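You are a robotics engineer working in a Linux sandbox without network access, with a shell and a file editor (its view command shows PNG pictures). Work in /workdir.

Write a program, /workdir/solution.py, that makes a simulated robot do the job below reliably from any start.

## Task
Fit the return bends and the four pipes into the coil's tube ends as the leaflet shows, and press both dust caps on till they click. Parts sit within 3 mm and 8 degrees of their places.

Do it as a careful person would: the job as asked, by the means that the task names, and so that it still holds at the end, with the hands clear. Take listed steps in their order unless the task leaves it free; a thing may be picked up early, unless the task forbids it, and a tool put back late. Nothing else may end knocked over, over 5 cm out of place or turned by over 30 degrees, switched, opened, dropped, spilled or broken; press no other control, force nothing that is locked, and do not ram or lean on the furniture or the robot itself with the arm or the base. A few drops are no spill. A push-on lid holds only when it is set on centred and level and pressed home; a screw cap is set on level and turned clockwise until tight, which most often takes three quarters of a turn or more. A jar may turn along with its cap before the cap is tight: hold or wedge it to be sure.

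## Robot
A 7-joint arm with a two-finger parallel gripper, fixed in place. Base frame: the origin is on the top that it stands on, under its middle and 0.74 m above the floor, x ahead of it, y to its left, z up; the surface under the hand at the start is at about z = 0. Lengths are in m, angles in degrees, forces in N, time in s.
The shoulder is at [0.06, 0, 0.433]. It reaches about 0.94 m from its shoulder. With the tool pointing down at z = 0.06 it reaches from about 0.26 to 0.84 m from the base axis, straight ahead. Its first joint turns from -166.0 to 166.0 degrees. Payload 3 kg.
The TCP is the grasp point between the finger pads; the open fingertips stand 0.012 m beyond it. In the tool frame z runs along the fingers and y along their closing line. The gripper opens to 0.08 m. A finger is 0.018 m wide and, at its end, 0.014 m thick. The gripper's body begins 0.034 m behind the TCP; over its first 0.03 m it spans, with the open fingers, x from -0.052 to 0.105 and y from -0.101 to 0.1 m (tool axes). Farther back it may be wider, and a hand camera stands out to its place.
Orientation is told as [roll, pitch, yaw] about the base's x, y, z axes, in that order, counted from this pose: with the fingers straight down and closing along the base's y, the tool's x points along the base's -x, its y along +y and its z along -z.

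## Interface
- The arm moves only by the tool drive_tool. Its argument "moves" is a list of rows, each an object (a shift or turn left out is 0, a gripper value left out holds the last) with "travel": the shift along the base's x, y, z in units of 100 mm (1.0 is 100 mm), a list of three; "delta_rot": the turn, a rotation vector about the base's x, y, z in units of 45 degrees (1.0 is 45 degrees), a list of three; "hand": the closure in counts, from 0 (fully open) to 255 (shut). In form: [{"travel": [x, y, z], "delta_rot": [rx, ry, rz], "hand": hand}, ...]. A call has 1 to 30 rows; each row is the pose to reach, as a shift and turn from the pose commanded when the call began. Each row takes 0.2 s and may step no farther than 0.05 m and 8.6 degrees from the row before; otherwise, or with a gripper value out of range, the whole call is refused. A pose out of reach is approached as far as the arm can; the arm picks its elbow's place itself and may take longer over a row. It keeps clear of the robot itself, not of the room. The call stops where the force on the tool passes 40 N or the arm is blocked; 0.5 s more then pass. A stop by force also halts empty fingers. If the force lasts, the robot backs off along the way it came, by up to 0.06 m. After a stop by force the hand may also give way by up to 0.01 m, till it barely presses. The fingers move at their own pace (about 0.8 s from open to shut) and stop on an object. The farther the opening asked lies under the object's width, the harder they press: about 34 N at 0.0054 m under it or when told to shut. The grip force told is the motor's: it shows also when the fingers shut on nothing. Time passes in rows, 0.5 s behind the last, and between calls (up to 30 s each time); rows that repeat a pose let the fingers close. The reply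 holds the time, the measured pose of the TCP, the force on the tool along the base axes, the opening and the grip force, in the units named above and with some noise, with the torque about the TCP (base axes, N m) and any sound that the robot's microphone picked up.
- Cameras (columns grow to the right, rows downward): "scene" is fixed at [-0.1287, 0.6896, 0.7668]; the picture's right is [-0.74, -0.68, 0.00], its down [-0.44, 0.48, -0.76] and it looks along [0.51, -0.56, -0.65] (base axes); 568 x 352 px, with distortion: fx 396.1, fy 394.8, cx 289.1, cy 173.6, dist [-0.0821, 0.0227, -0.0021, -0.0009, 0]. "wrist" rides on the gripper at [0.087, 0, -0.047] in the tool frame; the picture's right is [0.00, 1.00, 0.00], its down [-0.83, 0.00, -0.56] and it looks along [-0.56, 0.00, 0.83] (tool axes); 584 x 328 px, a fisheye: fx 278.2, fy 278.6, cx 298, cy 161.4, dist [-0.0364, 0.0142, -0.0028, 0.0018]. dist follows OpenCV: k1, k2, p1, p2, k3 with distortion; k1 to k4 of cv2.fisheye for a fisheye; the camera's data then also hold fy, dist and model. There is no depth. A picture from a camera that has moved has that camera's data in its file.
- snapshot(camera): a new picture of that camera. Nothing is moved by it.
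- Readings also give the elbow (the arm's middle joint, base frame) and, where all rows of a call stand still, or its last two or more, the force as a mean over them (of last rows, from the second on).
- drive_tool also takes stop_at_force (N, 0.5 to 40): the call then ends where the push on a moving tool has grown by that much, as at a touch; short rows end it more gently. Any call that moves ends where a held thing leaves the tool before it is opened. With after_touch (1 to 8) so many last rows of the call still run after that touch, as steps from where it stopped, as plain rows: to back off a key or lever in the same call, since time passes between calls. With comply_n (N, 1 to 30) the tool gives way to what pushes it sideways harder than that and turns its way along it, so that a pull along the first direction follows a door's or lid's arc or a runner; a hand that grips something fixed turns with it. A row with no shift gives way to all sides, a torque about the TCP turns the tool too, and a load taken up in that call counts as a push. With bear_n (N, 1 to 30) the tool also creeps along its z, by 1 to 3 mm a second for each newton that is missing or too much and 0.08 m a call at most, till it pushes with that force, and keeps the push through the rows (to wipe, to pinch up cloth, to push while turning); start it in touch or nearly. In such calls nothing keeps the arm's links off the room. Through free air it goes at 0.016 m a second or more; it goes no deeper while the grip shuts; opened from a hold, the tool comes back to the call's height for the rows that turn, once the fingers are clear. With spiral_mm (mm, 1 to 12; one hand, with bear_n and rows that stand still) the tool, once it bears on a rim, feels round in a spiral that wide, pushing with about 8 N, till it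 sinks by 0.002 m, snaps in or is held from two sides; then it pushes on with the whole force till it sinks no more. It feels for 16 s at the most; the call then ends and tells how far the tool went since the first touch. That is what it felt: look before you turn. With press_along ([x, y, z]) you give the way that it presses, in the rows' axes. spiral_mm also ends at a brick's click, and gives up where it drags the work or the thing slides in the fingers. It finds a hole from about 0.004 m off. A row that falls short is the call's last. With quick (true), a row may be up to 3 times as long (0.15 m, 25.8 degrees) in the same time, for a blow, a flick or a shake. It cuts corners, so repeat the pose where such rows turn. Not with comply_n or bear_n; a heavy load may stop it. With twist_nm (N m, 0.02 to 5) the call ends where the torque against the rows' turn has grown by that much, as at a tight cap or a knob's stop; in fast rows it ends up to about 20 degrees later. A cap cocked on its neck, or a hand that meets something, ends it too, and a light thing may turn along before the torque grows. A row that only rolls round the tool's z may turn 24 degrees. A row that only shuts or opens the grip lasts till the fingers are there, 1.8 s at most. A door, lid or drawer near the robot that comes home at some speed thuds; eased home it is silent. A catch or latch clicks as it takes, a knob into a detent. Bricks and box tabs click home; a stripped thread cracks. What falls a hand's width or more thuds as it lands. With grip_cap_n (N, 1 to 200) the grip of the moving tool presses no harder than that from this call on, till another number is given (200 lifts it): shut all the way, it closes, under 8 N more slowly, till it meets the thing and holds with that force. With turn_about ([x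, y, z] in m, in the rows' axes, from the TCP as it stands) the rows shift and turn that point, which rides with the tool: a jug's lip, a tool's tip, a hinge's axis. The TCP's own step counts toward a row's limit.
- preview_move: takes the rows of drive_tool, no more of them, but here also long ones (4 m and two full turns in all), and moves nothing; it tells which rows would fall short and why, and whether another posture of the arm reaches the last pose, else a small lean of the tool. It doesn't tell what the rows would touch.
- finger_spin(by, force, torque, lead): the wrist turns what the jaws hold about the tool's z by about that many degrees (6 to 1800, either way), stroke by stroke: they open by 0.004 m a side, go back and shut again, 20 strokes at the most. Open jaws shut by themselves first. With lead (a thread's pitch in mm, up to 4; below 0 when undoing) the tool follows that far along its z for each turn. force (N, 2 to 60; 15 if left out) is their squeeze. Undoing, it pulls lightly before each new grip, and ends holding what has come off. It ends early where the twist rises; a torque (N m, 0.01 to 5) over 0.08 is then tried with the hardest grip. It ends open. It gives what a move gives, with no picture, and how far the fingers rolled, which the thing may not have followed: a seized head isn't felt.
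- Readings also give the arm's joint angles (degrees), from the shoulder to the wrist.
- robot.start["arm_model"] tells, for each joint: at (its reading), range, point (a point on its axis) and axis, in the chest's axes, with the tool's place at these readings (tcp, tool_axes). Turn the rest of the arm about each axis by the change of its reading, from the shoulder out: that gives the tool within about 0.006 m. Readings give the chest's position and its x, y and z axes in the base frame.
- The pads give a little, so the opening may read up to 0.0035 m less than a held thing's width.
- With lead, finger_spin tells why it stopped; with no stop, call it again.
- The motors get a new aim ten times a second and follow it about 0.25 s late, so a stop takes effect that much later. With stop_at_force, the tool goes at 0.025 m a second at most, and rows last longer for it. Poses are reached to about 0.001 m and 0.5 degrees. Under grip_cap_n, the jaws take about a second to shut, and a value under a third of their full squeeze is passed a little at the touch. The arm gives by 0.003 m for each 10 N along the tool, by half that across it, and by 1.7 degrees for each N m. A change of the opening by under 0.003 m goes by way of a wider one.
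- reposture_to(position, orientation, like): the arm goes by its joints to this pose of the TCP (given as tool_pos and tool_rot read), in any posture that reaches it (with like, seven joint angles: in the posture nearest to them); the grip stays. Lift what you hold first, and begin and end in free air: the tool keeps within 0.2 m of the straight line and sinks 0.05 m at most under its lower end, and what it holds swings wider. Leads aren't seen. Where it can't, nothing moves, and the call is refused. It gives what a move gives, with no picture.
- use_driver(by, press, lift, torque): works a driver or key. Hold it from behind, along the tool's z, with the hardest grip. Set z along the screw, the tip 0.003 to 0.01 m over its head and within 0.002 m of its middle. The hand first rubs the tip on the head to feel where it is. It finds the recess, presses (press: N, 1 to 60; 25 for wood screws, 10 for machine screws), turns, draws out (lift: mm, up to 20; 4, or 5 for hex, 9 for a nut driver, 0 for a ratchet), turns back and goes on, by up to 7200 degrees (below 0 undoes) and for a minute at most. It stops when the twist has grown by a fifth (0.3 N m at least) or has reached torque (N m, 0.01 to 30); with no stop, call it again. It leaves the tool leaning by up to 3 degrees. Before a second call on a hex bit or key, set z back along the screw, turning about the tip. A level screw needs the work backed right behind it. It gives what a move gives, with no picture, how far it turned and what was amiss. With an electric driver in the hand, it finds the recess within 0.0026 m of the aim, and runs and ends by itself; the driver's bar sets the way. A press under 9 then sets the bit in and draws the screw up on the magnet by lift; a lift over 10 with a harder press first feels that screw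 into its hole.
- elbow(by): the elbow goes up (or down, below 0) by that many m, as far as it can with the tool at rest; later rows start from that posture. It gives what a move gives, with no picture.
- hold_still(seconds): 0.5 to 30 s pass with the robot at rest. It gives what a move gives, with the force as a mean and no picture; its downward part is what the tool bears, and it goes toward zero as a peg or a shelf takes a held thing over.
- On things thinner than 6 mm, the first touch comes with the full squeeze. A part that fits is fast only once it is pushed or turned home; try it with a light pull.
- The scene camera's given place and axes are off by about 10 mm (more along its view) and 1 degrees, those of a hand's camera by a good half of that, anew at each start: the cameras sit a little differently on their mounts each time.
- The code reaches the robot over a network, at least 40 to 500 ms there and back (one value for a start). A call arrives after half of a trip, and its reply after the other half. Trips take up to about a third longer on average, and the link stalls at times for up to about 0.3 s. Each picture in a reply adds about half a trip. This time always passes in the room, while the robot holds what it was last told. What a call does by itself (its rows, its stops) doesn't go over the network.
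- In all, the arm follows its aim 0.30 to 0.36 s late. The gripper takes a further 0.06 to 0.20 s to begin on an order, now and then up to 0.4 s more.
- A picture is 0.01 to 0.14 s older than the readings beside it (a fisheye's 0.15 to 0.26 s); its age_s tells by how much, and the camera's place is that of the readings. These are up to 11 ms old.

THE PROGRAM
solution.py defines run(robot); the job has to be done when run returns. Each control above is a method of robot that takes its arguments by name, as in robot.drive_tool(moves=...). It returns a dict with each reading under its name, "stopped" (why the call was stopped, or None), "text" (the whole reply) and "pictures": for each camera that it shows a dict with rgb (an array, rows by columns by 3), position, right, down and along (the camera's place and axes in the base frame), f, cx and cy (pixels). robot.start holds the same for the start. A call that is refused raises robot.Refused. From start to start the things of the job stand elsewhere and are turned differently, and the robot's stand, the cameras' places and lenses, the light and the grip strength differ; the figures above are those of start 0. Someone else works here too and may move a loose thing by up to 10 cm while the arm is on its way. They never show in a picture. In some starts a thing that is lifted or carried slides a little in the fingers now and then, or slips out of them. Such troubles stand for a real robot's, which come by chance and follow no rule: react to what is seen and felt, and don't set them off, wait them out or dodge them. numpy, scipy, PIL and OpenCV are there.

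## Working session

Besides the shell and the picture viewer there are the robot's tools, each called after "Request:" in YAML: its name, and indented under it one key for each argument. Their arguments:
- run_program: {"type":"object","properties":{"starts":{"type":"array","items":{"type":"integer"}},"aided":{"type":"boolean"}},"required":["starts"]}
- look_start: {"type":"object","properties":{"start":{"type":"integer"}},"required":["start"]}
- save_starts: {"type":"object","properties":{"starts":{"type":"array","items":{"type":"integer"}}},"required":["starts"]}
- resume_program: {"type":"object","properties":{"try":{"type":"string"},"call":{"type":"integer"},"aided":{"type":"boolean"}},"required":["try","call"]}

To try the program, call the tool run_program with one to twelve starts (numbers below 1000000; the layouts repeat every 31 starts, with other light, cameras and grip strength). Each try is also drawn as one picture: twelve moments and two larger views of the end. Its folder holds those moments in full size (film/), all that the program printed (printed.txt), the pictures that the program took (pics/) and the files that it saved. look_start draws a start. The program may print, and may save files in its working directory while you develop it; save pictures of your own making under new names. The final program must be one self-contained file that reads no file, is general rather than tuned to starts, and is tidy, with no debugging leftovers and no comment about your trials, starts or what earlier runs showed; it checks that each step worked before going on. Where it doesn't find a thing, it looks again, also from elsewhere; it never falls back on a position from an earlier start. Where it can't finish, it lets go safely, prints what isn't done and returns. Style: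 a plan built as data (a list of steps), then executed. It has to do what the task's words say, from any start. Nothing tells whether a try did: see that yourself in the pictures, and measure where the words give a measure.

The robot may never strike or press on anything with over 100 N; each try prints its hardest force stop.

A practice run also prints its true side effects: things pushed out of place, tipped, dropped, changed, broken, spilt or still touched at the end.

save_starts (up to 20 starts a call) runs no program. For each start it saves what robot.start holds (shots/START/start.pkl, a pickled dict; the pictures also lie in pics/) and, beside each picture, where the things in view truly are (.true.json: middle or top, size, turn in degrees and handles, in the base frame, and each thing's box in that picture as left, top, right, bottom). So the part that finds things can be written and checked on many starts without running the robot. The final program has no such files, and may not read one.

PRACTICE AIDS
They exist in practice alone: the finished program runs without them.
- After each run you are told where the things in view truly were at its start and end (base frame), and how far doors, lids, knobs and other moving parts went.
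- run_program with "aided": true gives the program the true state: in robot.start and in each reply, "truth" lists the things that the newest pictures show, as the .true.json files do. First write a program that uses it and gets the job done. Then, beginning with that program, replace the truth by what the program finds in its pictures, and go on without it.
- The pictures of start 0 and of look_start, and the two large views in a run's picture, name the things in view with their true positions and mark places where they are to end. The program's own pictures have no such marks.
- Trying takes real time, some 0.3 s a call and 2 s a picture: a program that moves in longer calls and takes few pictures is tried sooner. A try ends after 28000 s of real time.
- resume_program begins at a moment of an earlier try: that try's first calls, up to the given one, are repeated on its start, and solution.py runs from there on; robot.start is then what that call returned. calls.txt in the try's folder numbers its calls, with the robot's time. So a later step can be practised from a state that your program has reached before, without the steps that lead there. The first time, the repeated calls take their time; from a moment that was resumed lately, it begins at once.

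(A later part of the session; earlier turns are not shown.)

```bash
cd /workdir && cat src/g_look.py src/h_plan.py
```

```text
# ---------------------------------------------------------------- finding the things

WORK_AREA = np.array([(-0.32, -0.66), (0.3, 0.66)])  # in the bench frame


class Scout:
    """Moves the arm about and keeps track of where the things are."""

    def __init__(self, robot):
        self.arm, self.camera, self.rng = Arm(robot), Camera(), np.random.default_rng(0)
        self.parts, self.views = [], []
        self.held = None  # the part in the fingers, posed in the tool frame

    @property
    def bench(self):
        return self.camera.bench

    def others(self, part):
        return [other for other in self.parts if other is not part]

    def loose(self):
        return [part for part in self.parts if not part.place]

    def goal(self, place):
        """Where a place is in the base frame; a cap's place goes with the top of its pipe."""
        goal = self.bench.frame @ place.pose
        for pipe in self.parts if place.kind is CAP else []:
            top = apply(pipe.pose, (CAP_SEAT_Z - SEAT_Z + 0.01) * Z)
            if pipe.kind is OUTLET and pipe.place and length(top - goal[:3, 3]) < 0.03:
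                return shifted(goal, (top - goal[:3, 3]) * (1, 1, 0))
        return goal

    def sits_in(self, part, place):
        off = inv(self.goal(place)) @ part.pose
        in_line = part.kind is not BEND or abs(off[1, 0]) < 0.1
        return part.kind is place.kind and length(off[:3, 3]) < 0.0025 and angle(off[:3, 2], Z) < 6.5 and in_line

    def missing(self):
        return [kind for kind in KINDS if sum(part.kind is kind for part in self.parts) < kind.count]

    def load(self):
        return load_points(self.arm.gap, self.held)

    def check_hold(self):
        if self.held and self.arm.squeeze < 5:
            kind, self.held = self.held.kind, None
            raise Setback(f"the {kind.name} slipped out of the fingers", self.arm.tool[:3, 3], 0.18)

    def look(self, settled=False):
        if not settled:
            self.arm.wait()
        self.views = self.views[-29:] + [View(self.camera, self.arm.picture(), self.arm.tool, self.arm.gap)]
        return self.views[-1]

    def travel(self, goal):
        room = Room(self.bench, self.parts)
        for _ in range(4):
            route = room.route(self.arm.q, goal, self.load(), self.rng) or []
            if route and all(self.arm.swing(q) for a, b in zip([self.arm.q] + route, route) for q in hops(a, b)):
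                return
            self.check_hold()
            outward = unit((self.arm.tool[:3, 3] - SHOULDER) * (1, 1, 0))
            self.arm.line(shifted(self.arm.tool, 0.03 * Z + 0.005 * outward), stop_at_force=10)
        raise Setback("the arm found no way")

    def find_coil(self):
        """Looks round from above the cards until the pattern of tube ends shows."""
        self.arm.line(shifted(self.arm.tool, max(0.34 - self.arm.tool[2, 3], 0) * Z), 0.03)
        side, best = np.sign(self.arm.q[0]) or 1, (0.4, None, None)
        for count, bearing in enumerate(side * np.array([45, 0, -45, -90, -20, 20, 90])):
            for radius in (0.42,) if count < 3 else (0.36, 0.5):
                tool = pose(SHOULDER * (1, 1, 0), turn(Z, bearing)) @ pose((radius, 0, 0.34), turn(Y, 25) @ DOWN)
                q = postures(tool, np.zeros(1))[0]
                if self.arm.swing(q[np.nanargmin(np.abs(q[:, 2]) + np.abs(q[:, 4]))]):
                    view = self.look()
                    best = max(best, (*spot_coil(view), view), key=lambda found: found[0])
            if count >= 2 and best[0] > 0.6:
                break
        if best[1] is None:
            raise Setback("the coil is not in view")
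        self.camera.bench = Bench(best[1])

    def measure_coil(self):
        """Looks at the coil with the hand turned in many ways; that gives both its pose and the camera's mount."""
        for _ in range(2):
            for count, (y, distance) in enumerate([(-0.12, 0.28), (0.12, 0.28), (-0.14, 0.19), (0.14, 0.19),
                                                   (-0.05, 0.18), (0.05, 0.18)]):
                if count in (0, 2):
                    align(self.camera, self.views)
                    calibrate(self.camera, self.views, (8, 5, 3))
                room = Room(self.bench, self.pipes_in_stands())
                q = room.viewpoints(apply(self.bench.frame, [(0, y, RIM_Z)]), distance, self.load(), self.rng)
                if len(q):
                    novelty = np.min([apart(tool_pose(q), view.tool)[1] for view in self.views], 0)
                    self.travel(q[np.argmax(np.minimum(novelty, 80) - 0.05 * length(q - self.arm.q))])
                    self.look()
            align(self.camera, self.views)
            if calibrate(self.camera, self.views, (8, 5, 3, 2, 2)) > 0.4:
                return
        raise Setback("the coil's tube ends do not match the pictures")

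    def pipes_in_stands(self):
        return [Part(kind, self.bench.frame @ pose(hole)) for kind, hole in STAND_HOLES]

    def tour(self, spots, distance, most, views=()):
        """Takes up to that many pictures, so that each of the spots has been seen from several sides."""
        def insight(tool):
            rays = apply(tool, self.camera.mount[:3, 3]) - spots
            weight = self.views[-1].sees(spots, tool) * np.clip(2.6 - length(rays) / distance * 1.4, 0, 1)
            weight = weight * np.clip((70 - angle(rays, Z)) / 20, 0, 1)
            return weight[:, None, None] * (np.eye(3) - unit(rays)[:, :, None] * unit(rays)[:, None])

        def doubt(known):
            return np.mean(np.linalg.det(known + 0.3 * np.eye(3)) ** -0.5, -1)

        q = Room(self.bench, self.parts).viewpoints(spots, distance, self.load(), self.rng)
        offers = np.array([insight(tool) for tool in tool_pose(q)])
        known, chosen = sum((insight(view.tool) for view in views), np.zeros((len(spots), 3, 3))), []
        while len(chosen) < min(most, len(q)):
            chosen.append(np.argmin(doubt(known + offers)))
            known, offers[chosen[-1]] = known + offers[chosen[-1]], 0
        views = list(views)
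        while chosen:
            chosen.sort(key=lambda k: -length(q[k] - self.arm.q))
            self.travel(q[chosen.pop()])
            views.append(self.look())
        return views

    def open_space(self, spacing, heights, around=None, radius=None):
        """A lattice of points at these heights over the bench and the fixtures, or its part around a point."""
        room = Room(self.bench, [])
        points = apply(self.bench.frame, grid(*[np.arange(*span, spacing) for span in WORK_AREA.T], [0]))
        if around is not None:
            points = points[length((points - around)[:, :2]) < radius]
        points = points[self.bench.local(points)[:, 0] < self.bench.card_foot[self.bench.cells(points)[1]] + 0.02]
        floor = room.height(points)
        return (points[:, None] + (floor[:, None] + heights)[..., None] * Z).reshape(-1, 3)

    def take_stock(self, views, around=None, radius=None):
        """Brings the list of loose parts up to date with the views."""
        for part in self.loose():
            good = best_views(views, part.spine)
            if len(good) >= 2 and (around is None or length((part.middle - around)[:2]) < radius):
                seen, match = measured(part, good, self.others(part))
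                if match < 0.45 or length(seen.middle - part.middle) > 0.004:
                    self.parts.remove(part)
                elif match > 0.6 and not part.in_stand:
                    part.pose = seen.pose
        voxels = self.open_space(0.004, np.arange(0.004, 0.07, 0.004), around, radius)
        for _ in range(2):
            count = len(self.parts)
            for cloud in clouds(views, self.parts, voxels)[:20] if self.missing() else []:
                part = identify(cloud, views, self.missing(), self.parts)
                if part and all(length(part.middle - other.middle) > 0.008 for other in self.parts):
                    self.parts.append(part)
                    part.place = next((place for place in PLACES if self.sits_in(part, place)), None)
            if len(self.parts) == count:
                break

    def survey(self):
        """Looks over the whole bench, and again from elsewhere while parts are missing."""
        views = [] if self.parts else self.views
        self.parts = self.parts or self.pipes_in_stands()
        for most in (8, 5, 5):
            views = self.tour(self.open_space(0.03, [0.01]), 0.33, most, views)
            map_bench(self.bench, views)
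            self.take_stock(views)
            if not self.missing():
                return

    def search(self, around, radius):
        """Looks closely at the surroundings of a point, and farther afield for a part that has gone."""
        views = []
        for most, reach in ((3, radius), (3, radius + 0.08)):
            spots = self.open_space(reach / 6, [0.012], around, reach)
            if len(spots):
                views = self.tour(spots, 0.17 + reach / 2, most, views)
                self.take_stock(views, around, reach + 0.04)
            if not self.missing():
                return
        self.survey()


# ---------------------------------------------------------------- choosing grasps

SPARES = np.array([0.018, 0.012, 0.007, 0.004])  # by how much the fingers open beyond a part's width
HEMMED_IN = 7.0  # the cost from which a pick counts as hard
SPARE_TUBES = [bend_place("spare", (FRONT, column), (BACK, column)).pose for _, column in ENDS]


@dataclass(eq=False)
class Stop:
    """A pose in which the tool takes or leaves a part, reached in a straight line from a posture in free air."""
    tool: np.ndarray
    spot: np.ndarray  # the part's pose there
    gap: float
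    cost: float
    plumb: bool = False  # the line has to be vertical
    hover: np.ndarray = None


@dataclass(eq=False)
class Transfer:
    grasp: Grasp = None
    stops: tuple = ()
    surcharge: float = np.inf

    @property
    def cost(self):
        return self.surcharge + sum(stop.cost for stop in self.stops)


class Planner:
    """Finds ways to handle one part while the others stay where they are."""

    def __init__(self, bench, kind, others, near, failures, rng):
        self.room, self.kind, self.stops = Room(bench, others), kind, {}
        self.near, self.failures, self.rng = near, failures, rng

    def stop(self, spot, grasp, width, plumb):
        tool = spot @ grasp.tool
        key = (*np.round(tool[:3].ravel(), 4), width, plumb)
        if key not in self.stops:
            spares = SPARES[SPARES <= grasp.spare]
            costs = self.room.body_cost(tool[None]) if tool[2, 2] < -0.15 and abs(tool[2, 1]) < 0.5 else [np.inf]
            if np.isfinite(costs[0]):
                costs = costs + self.room.finger_cost(tool, width + spares) + shortfall(spares, 0.004, 0.018)
            self.stops[key] = Stop(tool, spot, width + spares[np.argmin(costs)], min(costs), plumb)
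        return self.stops[key]

    def picks(self, start):
        upright = start[2, 2] > 0.9
        in_hole = upright and (self.kind in (OUTLET, INLET) or start[2, 3] > 0.05)
        for grasp in self.kind.grasps:
            for twist in [0, *either_way(20, 35, 48)] if grasp.aligns and upright and not in_hole else [0]:
                width = grasp.width + PITCH * abs(np.sin(np.radians(twist)))
                stop = self.stop(start @ pose(axes=turn(Z, twist)) if twist else start, grasp, width, in_hole)
                if np.isfinite(stop.cost):
                    yield Transfer(grasp, (stop,), grasp.cost + abs(twist) / 12)

    def tight_picks(self, start):
        """Picks for a hemmed-in part: each grasp is worked, by small random changes, into the room that there is.

        It may lean, move to the pads' corners and come askew to the part."""
        pool = [grasp for grasp in self.kind.grasps if (start @ grasp.tool)[2, 2] < -0.5]
        pool = pool * (400 // max(len(pool), 1))
        contacts = np.array([grasp.tool @ pose(grasp.contact) for grasp in pool])
        widths, base = np.array([(grasp.width, grasp.cost) for grasp in pool]).T
        askew = np.array([(0.35, 0.8) if grasp.aligns else (0.25, 0.25) for grasp in pool])

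        def varied(k, x):
            lean, across, depth, roll, twist, spare = x.T
            none = np.zeros(len(x))
            pads = pose(np.c_[0.0065 * across, none, -0.007 - 0.0035 * depth])
            leaning = nudged(contacts[k], np.c_[none, none, none, none, 0.25 * lean, none])
            tools = start @ nudged(leaning, np.c_[none, none, none, askew[k, 0] * roll, none, askew[k, 1] * twist])
            costs = base[k] + 1 + across ** 2 + (depth + 1) ** 2 / 2 + 2 * roll ** 2 + 2 * twist ** 2
            return leaning @ pads, tools @ pads, widths[k] + 0.017 + 0.013 * spare, costs

        def trouble(k, x):
            _, tools, gaps, costs = varied(k, x)
            balls = apply(inv(tools) @ start, self.kind.balls[:, :3])
            balls[..., 1] = np.abs(balls[..., 1]) - gaps[:, None] / 2
            play = (box_distance(balls, (-0.009, 0, -0.04), (0.009, 0.014, 0.012)) - self.kind.balls[:, 3]).min(1)
            crowding = (self.room.crowding(apply(tools, BODY), (0, 3, 3, 5, 8))
                        + self.room.crowding(apply(tools, finger_points(gaps)), (0, 1, 1, 2, 3)))
            return costs + crowding + 10 * np.clip(1 - play / 0.0035, 0, 9) ** 2, play

        k, x = np.arange(len(pool)), self.rng.uniform(-0.7, 0.7, (len(pool), 6))
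        least = trouble(k, x)[0]
        for step in np.geomspace(0.6, 0.08, 90):
            trial = np.clip(x + self.rng.normal(0, step, x.shape), -1, 1)
            found = trouble(k, trial)[0]
            x, least = np.where((found < least)[:, None], trial, x), np.minimum(found, least)
            keep = np.argsort(least)[:max(int(0.96 * len(k)), 60)]
            k, x, least = k[keep], x[keep], least[keep]
        holds, tools, gaps, costs = varied(k, x)
        tightness = self.room.body_cost(tools) + self.room.finger_cost(tools, gaps)
        tightness = tightness + shortfall(trouble(k, x)[1], 0.0015, 0.005)
        for n in np.flatnonzero(np.isfinite(tightness)):
            stop = Stop(tools[n], start, gaps[n], tightness[n])
            yield Transfer(replace(pool[k[n]], tool=holds[n], inserts=False), (stop,), costs[n])

    def any_picks(self, start):
        picks = list(self.picks(start))
        return picks if self.cheapest(picks).cost < HEMMED_IN else picks + list(self.tight_picks(start))

    def puts(self, pick, goal):
        """A pick's continuations to a goal. A part that is to lie may be let go leaning."""
        grasp, lying = pick.grasp, goal[2, 2] < 0.9
        for yaw in range(0, 360, self.kind.symmetry):
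            level = goal @ pose(axes=turn(Z, yaw))
            for lean in (0, -25, 25) if lying else (0,):
                spot = pose(level[:3, 3], turn(goal[:3, 0], lean) @ level[:3, :3]) if lean else level
                if lying:
                    lowest = min(apply(spot, self.kind.pieces)[..., 2].min(),
                                 apply(spot @ grasp.tool, finger_points(grasp.width))[:, 2].min() - 0.002)
                    spot = shifted(spot, (self.room.bench.frame[2, 3] - lowest) * Z)
                stop = self.stop(spot, grasp, grasp.width, True)
                if np.isfinite(stop.cost):
                    turned = sum(angle(first.spot[:3, 0], spot[:3, 0]) for first in pick.stops)
                    yield Transfer(grasp, (*pick.stops, stop), pick.surcharge + turned / 400 + abs(lean) / 15)

    def work_out(self, stop):
        """Finds the line and the posture by which the arm best gets to a stop."""
        load, least = load_points(stop.gap, Part(self.kind, inv(stop.tool) @ stop.spot)), np.inf
        for tried, (tightness, way) in enumerate(self.room.ways_out(stop.tool, load, stop.plumb)):
            strain, hover = self.room.approach(stop.tool, way, self.near)
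            if strain + tightness < least:
                least, stop.hover = strain + tightness, hover
            if least < 1 + tried:
                break
        stop.cost += least + 4 * sum(np.less(apart(stop.tool, tool), (0.012, 14)).all() for tool in self.failures)

    def cheapest(self, transfers):
        """The best of the transfers; the arm's postures are worked out only for those that can still win."""
        best = Transfer()
        for transfer in sorted(transfers, key=lambda transfer: transfer.cost):
            for stop in transfer.stops:
                if stop.hover is None and transfer.cost + 0.3 < best.cost:
                    self.work_out(stop)
            if transfer.cost < best.cost and all(stop.hover is not None for stop in transfer.stops):
                best = transfer
        return best

    def transfer(self, picks, goal):
        """The best way from one of the picks to a goal."""
        on_bench = goal[2, 3] < 0.05
        return self.cheapest(put for pick in picks if pick.grasp.inserts or on_bench for put in self.puts(pick, goal))

    def free_spot(self, near):
        """A roomy spot of the bench within easy reach."""
        spots = self.room.bench.bare[::23]
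        around = spots[:, None] + np.concatenate([ring(mm, 0) for mm in (0, 10, 20, 30, 40, 55, 70, 90, 110, 130)])
        rise = np.clip(self.room.height(around) - 0.002, 0, 0.03)
        crowding = (rise / (length(around - spots[:, None]) + 0.005) ** 2).mean(1)
        stretch = np.abs(length((spots - SHOULDER)[:, :2]) - 0.48)
        return spots[np.argmin(3 * crowding + 20 * stretch ** 2 + 0.5 * length(spots - near))]

    def detour(self, picks, near, goal):
        """The best way from one of the picks to a resting place from which the part can get on to its goal."""
        frame, symmetry = self.room.bench.frame, self.kind.symmetry
        spot = pose(self.free_spot(near), frame[:3, :3])
        standing = [spot @ pose(axes=turn(Z, yaw)) for yaw in range(0, symmetry, 45) if self.kind in (BEND, CAP)]
        standing += [frame @ shifted(T, 0.005 * Z) for T in SPARE_TUBES if self.kind is BEND
                     and self.room.height(apply(frame @ T, BEND.balls[:, :3])).max() < RIM_Z + 0.002]
        onward = [(T, min(self.transfer(self.picks(T), goal).cost, 25) + 20 * T[2, 3]) for T in standing]

        def best_by(picks, rests):
            options = [(self.transfer(picks, T), cost) for T, cost in rests]
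            return min((replace(first, surcharge=first.surcharge + cost) for first, cost in options),
                       key=lambda transfer: transfer.cost, default=Transfer())

        best, lying = best_by(picks, onward), []
        for yaw in range(0, 360, 45) if picks and best.cost > 15 else ():
            T = spot @ pose(axes=turn(Z, yaw)) @ self.kind.rests[1]
            again = list(self.picks(T))
            lying.append((T, 3 + min(self.transfer(again, goal).cost, best_by(again, onward).cost, 50)))
        return min(best, best_by(picks, lying), key=lambda transfer: transfer.cost)
```

```bash
cd /workdir && cat src/i_job.py dev.py
```

```text
# ---------------------------------------------------------------- doing the job

SQUEEZE = 0.007  # how far under a part's width the fingers are told to shut
LEAD_IN = 0.018  # the last stretch of a part's way down
IN_HAND = np.array([0.002, 0.0002, 0.002, 1, 4, 1.5])  # how a part may move between the pads
IN_TUBE = np.array([0.0002, 0.0002, 0.002, 2, 2, 0.5])
ON_PIPE = np.array([0.001, 0.001, 0.0005, 1, 1, 0.5])


class Handler(Scout):
    """Takes parts and puts them down."""

    def __init__(self, robot):
        super().__init__(robot)
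        self.grasp = None
        self.failures = []  # tool poses that have not worked

    def planner(self, kind, others):
        return Planner(self.bench, kind, others, self.arm.q, self.failures, self.rng)

    def hover_over(self, stop):
        self.travel(stop.hover)
        if not self.arm.reaches(stop.tool):
            self.failures.append(stop.tool)
            raise Setback("the arm would fall short")

    def take(self, part, transfer):
        """Grasps a part and lifts it into free air."""
        arm, pick, grasp = self.arm, transfer.stops[0], transfer.grasp
        self.hover_over(pick)
        arm.grip(pick.gap)
        view, hover = self.look(settled=True), arm.tool
        seen, match = refine(part, [view], self.others(part), RESTING)
        if match < 0.45 or length(apply(seen, part.kind.middle) - part.middle) > 0.004:
            self.parts.remove(part)
            raise Setback(f"the {part.kind.name} is not where it was", part.middle)
        if part.kind is not BEND and part.pose[2, 2] ** 2 > 0.5:
            seen = pose(seen[:3, 3], part.pose[:3, :3])
        tool, part.pose = seen @ inv(part.pose) @ pick.tool, seen
        arrived = arm.ease_to(tool, unit(hover[:3, 3] - tool[:3, 3]) * 0.025)
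        if arrived:
            arm.grip(grasp.width - SQUEEZE if grasp.inserts else 0)
        slack = 0.0035 if grasp.inserts else 0.01
        if not arrived or arm.gap < 0.007 or abs(arm.gap - grasp.width + 0.001) > slack:
            self.failures.append(pick.tool)
            arm.grip(pick.gap)
            arm.line(hover, stop_at_force=15)
            raise Setback(f"the fingers did not get hold of the {part.kind.name}", part.middle)
        self.parts.remove(part)
        offset = apply(inv(arm.tool), tool[:3, 3]) * (1, 0, 1)
        self.held, self.grasp = Part(part.kind, shifted(inv(grasp.tool), offset)), grasp
        arm.line(hover, stop_at_force=15)
        self.check_hold()

    def look_in_hand(self):
        """Measures how the part sits between the fingers. Tells whether that is much as it was."""
        view, before = self.look(), self.held.pose
        self.check_hold()
        pads = view.tool @ pose(self.grasp.contact)

        def match(slide, swivel, give, reaches):
            guess = pose(-slide * Z) @ pads @ pose(axes=turn(Y, swivel)) @ inv(pads) @ view.tool @ before
            return refine(Part(self.held.kind, guess), [view], self.parts, give, pads, reaches)

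        unmoved = match(0, 0, IN_HAND / 20, (2,))[1]
        if unmoved < 0.7:
            seen, moved = max((match(slide, swivel, IN_HAND, (8, 4, 2)) for slide in (0, 0.005)
                               for swivel in (0, -12, 12)), key=lambda found: found[1])
            if moved > max(unmoved + 0.2, 0.6):
                self.held.pose = inv(view.tool) @ seen
        return np.less(apart(self.held.pose, before), (0.003, 4)).all()

    def hold(self):
        """The part in the fingers, as a pick that has been made."""
        return [Transfer(replace(self.grasp, tool=inv(self.held.pose)), surcharge=0)]

    def carry(self, stop):
        """Brings the held part over a stop, or over another one for the same spot if it has moved in the fingers."""
        for _ in range(5):
            self.travel(stop.hover)
            if stop.spot[2, 2] < 0.9 or self.look_in_hand():
                if self.arm.reaches(stop.tool):
                    return stop
                self.failures.append(stop.tool)
            stops = self.planner(self.held.kind, self.parts).transfer(self.hold(), stop.spot).stops
            if not stops:
                break
            stop = stops[0]
        raise Setback(f"the {self.held.kind.name} cannot be put there as it is held")

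    def press_home(self, tool):
        """Pushes the held part into its tubes or onto its pipe. Tells whether it went in."""
        arm, capping = self.arm, self.held.kind is CAP
        arm.sounds.clear()
        arm.lower(LEAD_IN, 10)
        if 0.003 < arm.tool[2, 3] - tool[2, 3] < LEAD_IN and not arm.clicked:
            arm.feel_in(10)
        return arm.clicked if capping else arm.tool[2, 3] - tool[2, 3] < 0.007

    def put(self, stop):
        """Lowers the held part till it bears at a stop, lets go and withdraws."""
        arm = self.arm
        for _ in range(2):
            stop = self.carry(stop)
            height, tool = arm.tool[2, 3], stop.spot @ inv(self.held.pose)
            down = arm.ease_to(shifted(tool, LEAD_IN * Z), 0.01 * Z)
            if stop.spot[2, 3] > 0.05:
                down = down and self.press_home(tool)
            else:
                arm.lower(LEAD_IN if down else 0, 3)
                down = True
            if down and arm.squeeze > 5:
                arm.line(arm.tool)
                arm.grip(max(stop.gap, arm.gap + 0.004))
                self.parts.append(Part(self.held.kind, stop.spot))
                self.held = None
            arm.line(shifted(arm.aim, (height - arm.aim[2, 3]) * Z), stop_at_force=15)
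            if not self.held:
                return self.parts[-1]
            self.check_hold()
        self.failures.append(stop.tool)
        raise Setback(f"the {self.held.kind.name} does not go down all the way", stop.spot[:3, 3], 0.06)

    def put_aside(self, stop):
        """Puts the held part on a resting place and sees how it has come to rest."""
        part = self.put(stop)
        self.parts.remove(part)
        self.search(part.middle, 0.05)


class Fitter(Handler):
    """Gets the parts into their places."""

    def __init__(self, robot):
        super().__init__(robot)
        self.plights = {}

    def occupant(self, place):
        return next((part for part in self.parts if part.place is place), None)

    def next_goal(self, kind):
        return next(self.goal(place) for place in PLACES if place.kind is kind and not self.occupant(place))

    def plight(self, part):
        """How hard the part would be to pick up if it were left till the last of its kind."""
        if part not in self.plights:
            last = max(k for k, place in enumerate(PLACES) if place.kind is part.kind)
            others = [Part(place.kind, self.goal(place)) for place in PLACES[:last]]
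            others += [other for other in self.parts if KINDS.index(other.kind) > KINDS.index(part.kind)]
            planner = self.planner(part.kind, others)
            self.plights[part] = min(planner.cheapest(planner.picks(part.pose)).cost, 15)
        return self.plights[part]

    def way_aside(self, part):
        """How to get a part to a resting place, or first the loose part that is in the way of that."""
        def detour(part, others):
            planner = self.planner(part.kind, others)
            return planner.detour(planner.any_picks(part.pose), part.middle, self.next_goal(part.kind))

        transfer = detour(part, self.others(part))
        near = [other for other in self.loose()
                if other is not part and not other.in_stand and length(other.middle - part.middle) < 0.15]
        if near and (not transfer.stops or transfer.stops[0].cost > 3):
            ideal = detour(part, [other for other in self.others(part) if other not in near])
            if ideal.cost + 3 < transfer.cost:
                hand = apply(ideal.stops[0].tool, np.r_[BODY, finger_points(ideal.stops[0].gap)])
                obstacle = min(near, key=lambda other: length(hand[:, None] - other.spine).min())
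                clearing = detour(obstacle, self.others(obstacle))
                if clearing.stops:
                    return obstacle, clearing
        return part, transfer

    def choose(self, place):
        """The loose part to handle next for a place, how, and whether that fits it."""
        for part in sorted(self.loose(), key=self.plight):
            if self.plight(part) > HEMMED_IN and not part.in_stand:
                self.plights[part] = HEMMED_IN
                self.search(part.middle, 0.04)
                first, transfer = self.way_aside(part) if part in self.parts else (part, Transfer())
                if transfer.stops and transfer.stops[0].cost < 12:
                    del self.plights[part]
                    return first, transfer, False
        options = []
        for part in self.loose():
            if part.kind is place.kind:
                planner = self.planner(part.kind, self.others(part))
                options.append((part, planner.transfer(planner.picks(part.pose), self.goal(place)), True))
        for part, _, _ in sorted(options, key=lambda option: -option[0].pose[2, 2]):
            if min(transfer.cost - 25 * (not final) for _, transfer, final in options) > 12 and not part.in_stand:
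                first, transfer = self.way_aside(part)
                options.append((first, replace(transfer, surcharge=transfer.surcharge + 1), False))
        options = [option for option in options if option[1].stops]
        if not options:
            self.survey()
            raise Setback(f"no {place.kind.name} is to be had")
        return min(options, key=lambda option: option[1].cost - 1.2 * min(self.plight(option[0]), HEMMED_IN))

    def seated(self, part, views):
        """Measures a fitted part. Tells whether it sits in its place."""
        give = ON_PIPE if part.kind is CAP else IN_TUBE
        seen, match = refine(part, best_views(views, part.spine), self.others(part), give, part.pose)
        seen = shifted(seen, max(self.goal(part.place)[2, 3] - seen[2, 3], 0) * Z)
        if match > 0.4 and self.sits_in(Part(part.kind, seen), part.place):
            part.pose = seen
        return part.pose is seen

    def confirm(self, part, views):
        """Makes sure that a fitted part sits in its place, looking closer in case of doubt."""
        if not self.seated(part, views) and not self.seated(part, self.tour(part.spine, 0.17, 3)):
            self.parts.remove(part)
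            raise Setback(f"the {part.place.name} does not sit right", part.middle, 0.06)

    def fit(self, place):
        while not self.occupant(place):
            part, transfer, final = self.choose(place)
            self.take(part, transfer)
            if not final:
                self.put_aside(transfer.stops[1])
                raise Setback(f"a {part.kind.name} had to be moved first")
            part = self.put(transfer.stops[1])
            part.place = place
            self.confirm(part, [self.look()])

    def inspect(self, places):
        """Looks at the places from several sides, after filling any that has been found wanting."""
        for place in places:
            self.fit(place)
        views = []
        for side in (-1, 1):
            parts = [self.occupant(place) for place in places if side * place.pose[1, 3] > 0]
            views += self.tour(np.concatenate([part.spine for part in parts]), 0.2, 3)
        for place in places:
            self.confirm(self.occupant(place), views)

    def recover(self, setback):
        """Frees the hand and has a look round after a setback."""
        if self.held:
            kind = self.held.kind
            stops = self.planner(kind, self.parts).detour(self.hold(), self.arm.tool[:3, 3], self.next_goal(kind)).stops
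            if not stops:
                raise Setback(f"there is nowhere to put the {kind.name} down")
            self.put_aside(stops[0])
        if setback.around is not None:
            self.arm.grip(0.06)
            self.search(setback.around, setback.radius)

    def persist(self, action, *arguments):
        """Tries a step again after each setback, for a while."""
        setback = None
        for _ in range(14):
            try:
                if setback:
                    self.recover(setback)
                return action(self, *arguments)
            except Setback as latest:
                print(latest)
                setback = latest
        raise setback

    def withdraw(self):
        """Lets go of anything held once it is borne from below, and takes the hand clear."""
        if self.held:
            self.arm.line(shifted(self.arm.tool, -self.arm.tool[2, 3] * Z), stop_at_force=3)
            self.arm.grip(self.arm.gap + 0.008)
            self.held = None
        self.arm.line(shifted(self.arm.tool, max(0.25 - self.arm.tool[2, 3], 0) * Z), stop_at_force=15)


PLAN = ([("find the coil", Fitter.find_coil), ("measure the coil", Fitter.measure_coil),
         ("find the parts", Fitter.survey)]
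        + [(f"fit the {place.name}", Fitter.fit, place) for place in TUBE_PLACES]
        + [("check the bends and the pipes", Fitter.inspect, TUBE_PLACES)]
        + [(f"press on the {place.name}", Fitter.fit, place) for place in CAP_PLACES]
        + [("check the piped coil", Fitter.inspect, PLACES)])


def run(robot):
    fitter, left = Fitter(robot), list(PLAN)
    try:
        while left:
            fitter.persist(*left[0][1:])
            left.pop(0)
    except (Setback, robot.Refused) as reason:
        print(f"Not done ({reason}):", "; ".join(step[0] for step in left))
    else:
        print("All the parts are in their places, and both caps have clicked.")
    fitter.withdraw()

# ---- dev wrapper
import time as _time, pickle as _pickle, traceback as _tb
np.set_printoptions(precision=4,suppress=True,linewidth=200)
G={'pics':[],'t0':_time.time(),'calls':0}
_log=open('log.txt','w',buffering=1)
_print=print
def log(*a): _print('%4d c%d p%d'%(_time.time()-G['t0'],G['calls'],len(G['pics'])),*a,file=_log)
class _Spy:
    def __init__(s,r): s.r=r; s.start=r.start; s.Refused=r.Refused
    def __getattr__(s,n):
        def f(**k):
            try: r=getattr(s.r,n)(**k)
            except s.r.Refused as e:
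                log('!REFUSED',n,str(e)[:100],np.round(k.get('like',0)),G['job'].arm.q); raise
            G['calls']+=1
            if 'joint angles' in r: G.setdefault('Q',[]).append((G['calls'],n,len(k.get('moves',[])),k.get('like'),r['joint angles'],r['time_s']))
            if (r.get('stopped') and not ('asked' in r['stopped'] and 'row 1' in r['stopped'] and 'row 1:' not in r['stopped'])) or 'out of reach' in r['text'] or 'would fall short' in r or r.get('heard'):
                log('  .',n,(r.get('stopped') or '').replace('the force on the tool changed by as much as was asked','TOUCH')[:G.get('w',200)],[v for a,v in r.items() if 'reach' in a or 'short' in a],r.get('heard',''),r.get('contact_force'),r.get('joint angles') if 'asked' not in (r.get('stopped') or '') else '')
            if n=='reposture_to' and np.abs(np.subtract(k['like'],r['joint angles']))[[1,3,4,5,6]].max()>8: log('!posture',np.round(k['like']),r['joint angles'])
            if n=='snapshot':
                p=dict(r['pictures'][k['camera']]); a=G['job'].arm
                p['rgb']=cv2.imencode('.webp',np.asarray(p['rgb']),[cv2.IMWRITE_WEBP_QUALITY,101])[1]
                G['pics'].append((p,a.tool,a.gap,r.get('truth')))
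            return r
        return f
def _wrap(cls,name,post=None,pre=None):
    f=getattr(cls,name)
    def g(s,*a,**k):
        if pre: pre(s,*a)
        r=f(s,*a,**k)
        if post: post(s,r,*a)
        return r
    setattr(cls,name,g)
def _tr(kind,T):
    P=kind.pieces.reshape(-1,3); c=apply(T,(P.min(0)+P.max(0))/2)
    t=min([t for t in G['pics'][-1][3] or [] if t['name']==kind.name],key=lambda t:length(c-t['centre']),default=None)
    return '' if t is None else 'ERR %s yaw %.0f tilt %.0f/%d'%(((c-t['centre'])*1000).round(1),(heading(T[:3,0])-t['yaw']+90)%180-90,angle(T[:3,2],Z),t['tilt'])
def _d(A,B): D=inv(A)@B; return '%s %s'%((D[:3,3]*1000).round(1),rotvec(pose(),D).round(1))
_refine=refine
def refine(*a,**k):
    r=_refine(*a,**k); G['m']=r[1]; G.setdefault('ms',[]).append(r[1]); return r
def print(*a): log('>>',*a); G['last']=a
_wrap(Scout,'__init__',lambda s,r,*a:G.update(job=s))
_wrap(Room,'route',lambda s,r,a,b,*x:(r is None) and log('!route',a.round().tolist(),b.round().tolist()))
_wrap(Scout,'take_stock',lambda s,r,v,*a:G.setdefault('stock',[]).append((len(G['pics']),len(v),a,[(p.kind.name,p.pose,p.place and p.place.name) for p in s.parts])) or s.missing() and log('stock missing',[k.name for k in s.missing()]))
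_wrap(Fitter,'choose',lambda s,r,pl:log('==',pl.name,'' if r[0].kind is pl.kind else r[0].kind.name,s.bench.local(r[0].middle).round(3),'t%.0f'%angle(r[0].pose[:3,2],Z),'cost %.1f'%r[1].surcharge,*['%.1f'%x.cost for x in r[1].stops],'w%.0f'%(r[1].grasp.width*1e3),(r[1].grasp.tool[:3,3]*1e3).round(),'tilt%.0f'%angle(r[1].grasp.tool[:3,2],-Z),'' if r[2] else 'DETOUR %s t%.0f'%(s.bench.local(r[1].stops[1].spot[:3,3]).round(2),angle(r[1].stops[1].spot[:3,2],Z))))
def _hand(s,r):
    G.setdefault('extra',[]).append((len(G['pics'])-1,s.held.kind.name,G['h'],s.held.pose,[(p.kind.name,p.pose) for p in s.parts],s.grasp.contact,s.grasp.width))
    same=s.held.pose is G['h']
    log('  hand','m%.2f/%.2f'%(G['ms'][0],max(G['ms'])),'' if same else 'MOVED '+_d(pose(PAD_Z*Z),s.held.pose@inv(G['h'])@pose(PAD_Z*Z)),_tr(s.held.kind,s.arm.tool@s.held.pose))
_wrap(Fitter,'look_in_hand',pre=lambda s:G.update(h=s.held.pose,ms=[]),post=_hand)
_wrap(Fitter,'seated',lambda s,r,p,v:(not r) and log('  seat',r,p.place.name,len(v),'m%.2f'%G['m'],_tr(p.kind,p.pose)))
_wrap(Fitter,'press_home',lambda s,r,t:(not r or abs(s.arm.tool[2,3]-t[2,3])>.002) and log('  press',r,'%.1f'%(1e3*(s.arm.tool[2,3]-t[2,3]))))
_run=run
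def run(robot):
    try: _run(_Spy(robot))
    except Exception: e=_tb.format_exc().splitlines(); log('!CRASH',*[l.split('line')[1] for l in e if 'File' in l and 'line' in l],e[-1]); _print('CRASH',e[-1])
    finally:
        j=G['job']; b=j.bench
        _pickle.dump(dict(pics=G['pics'],mount=j.camera.mount,bench=b and (b.frame,b.card_foot,b.bare),parts=[(p.kind.name,p.pose) for p in j.parts],extra=G.get('extra'),stock=G.get('stock'),Q=G.get('Q')),open('dump.pkl','wb'))
        log('end cpu',round(_time.process_time())); _print(str(G.get('last'))[:100])
```

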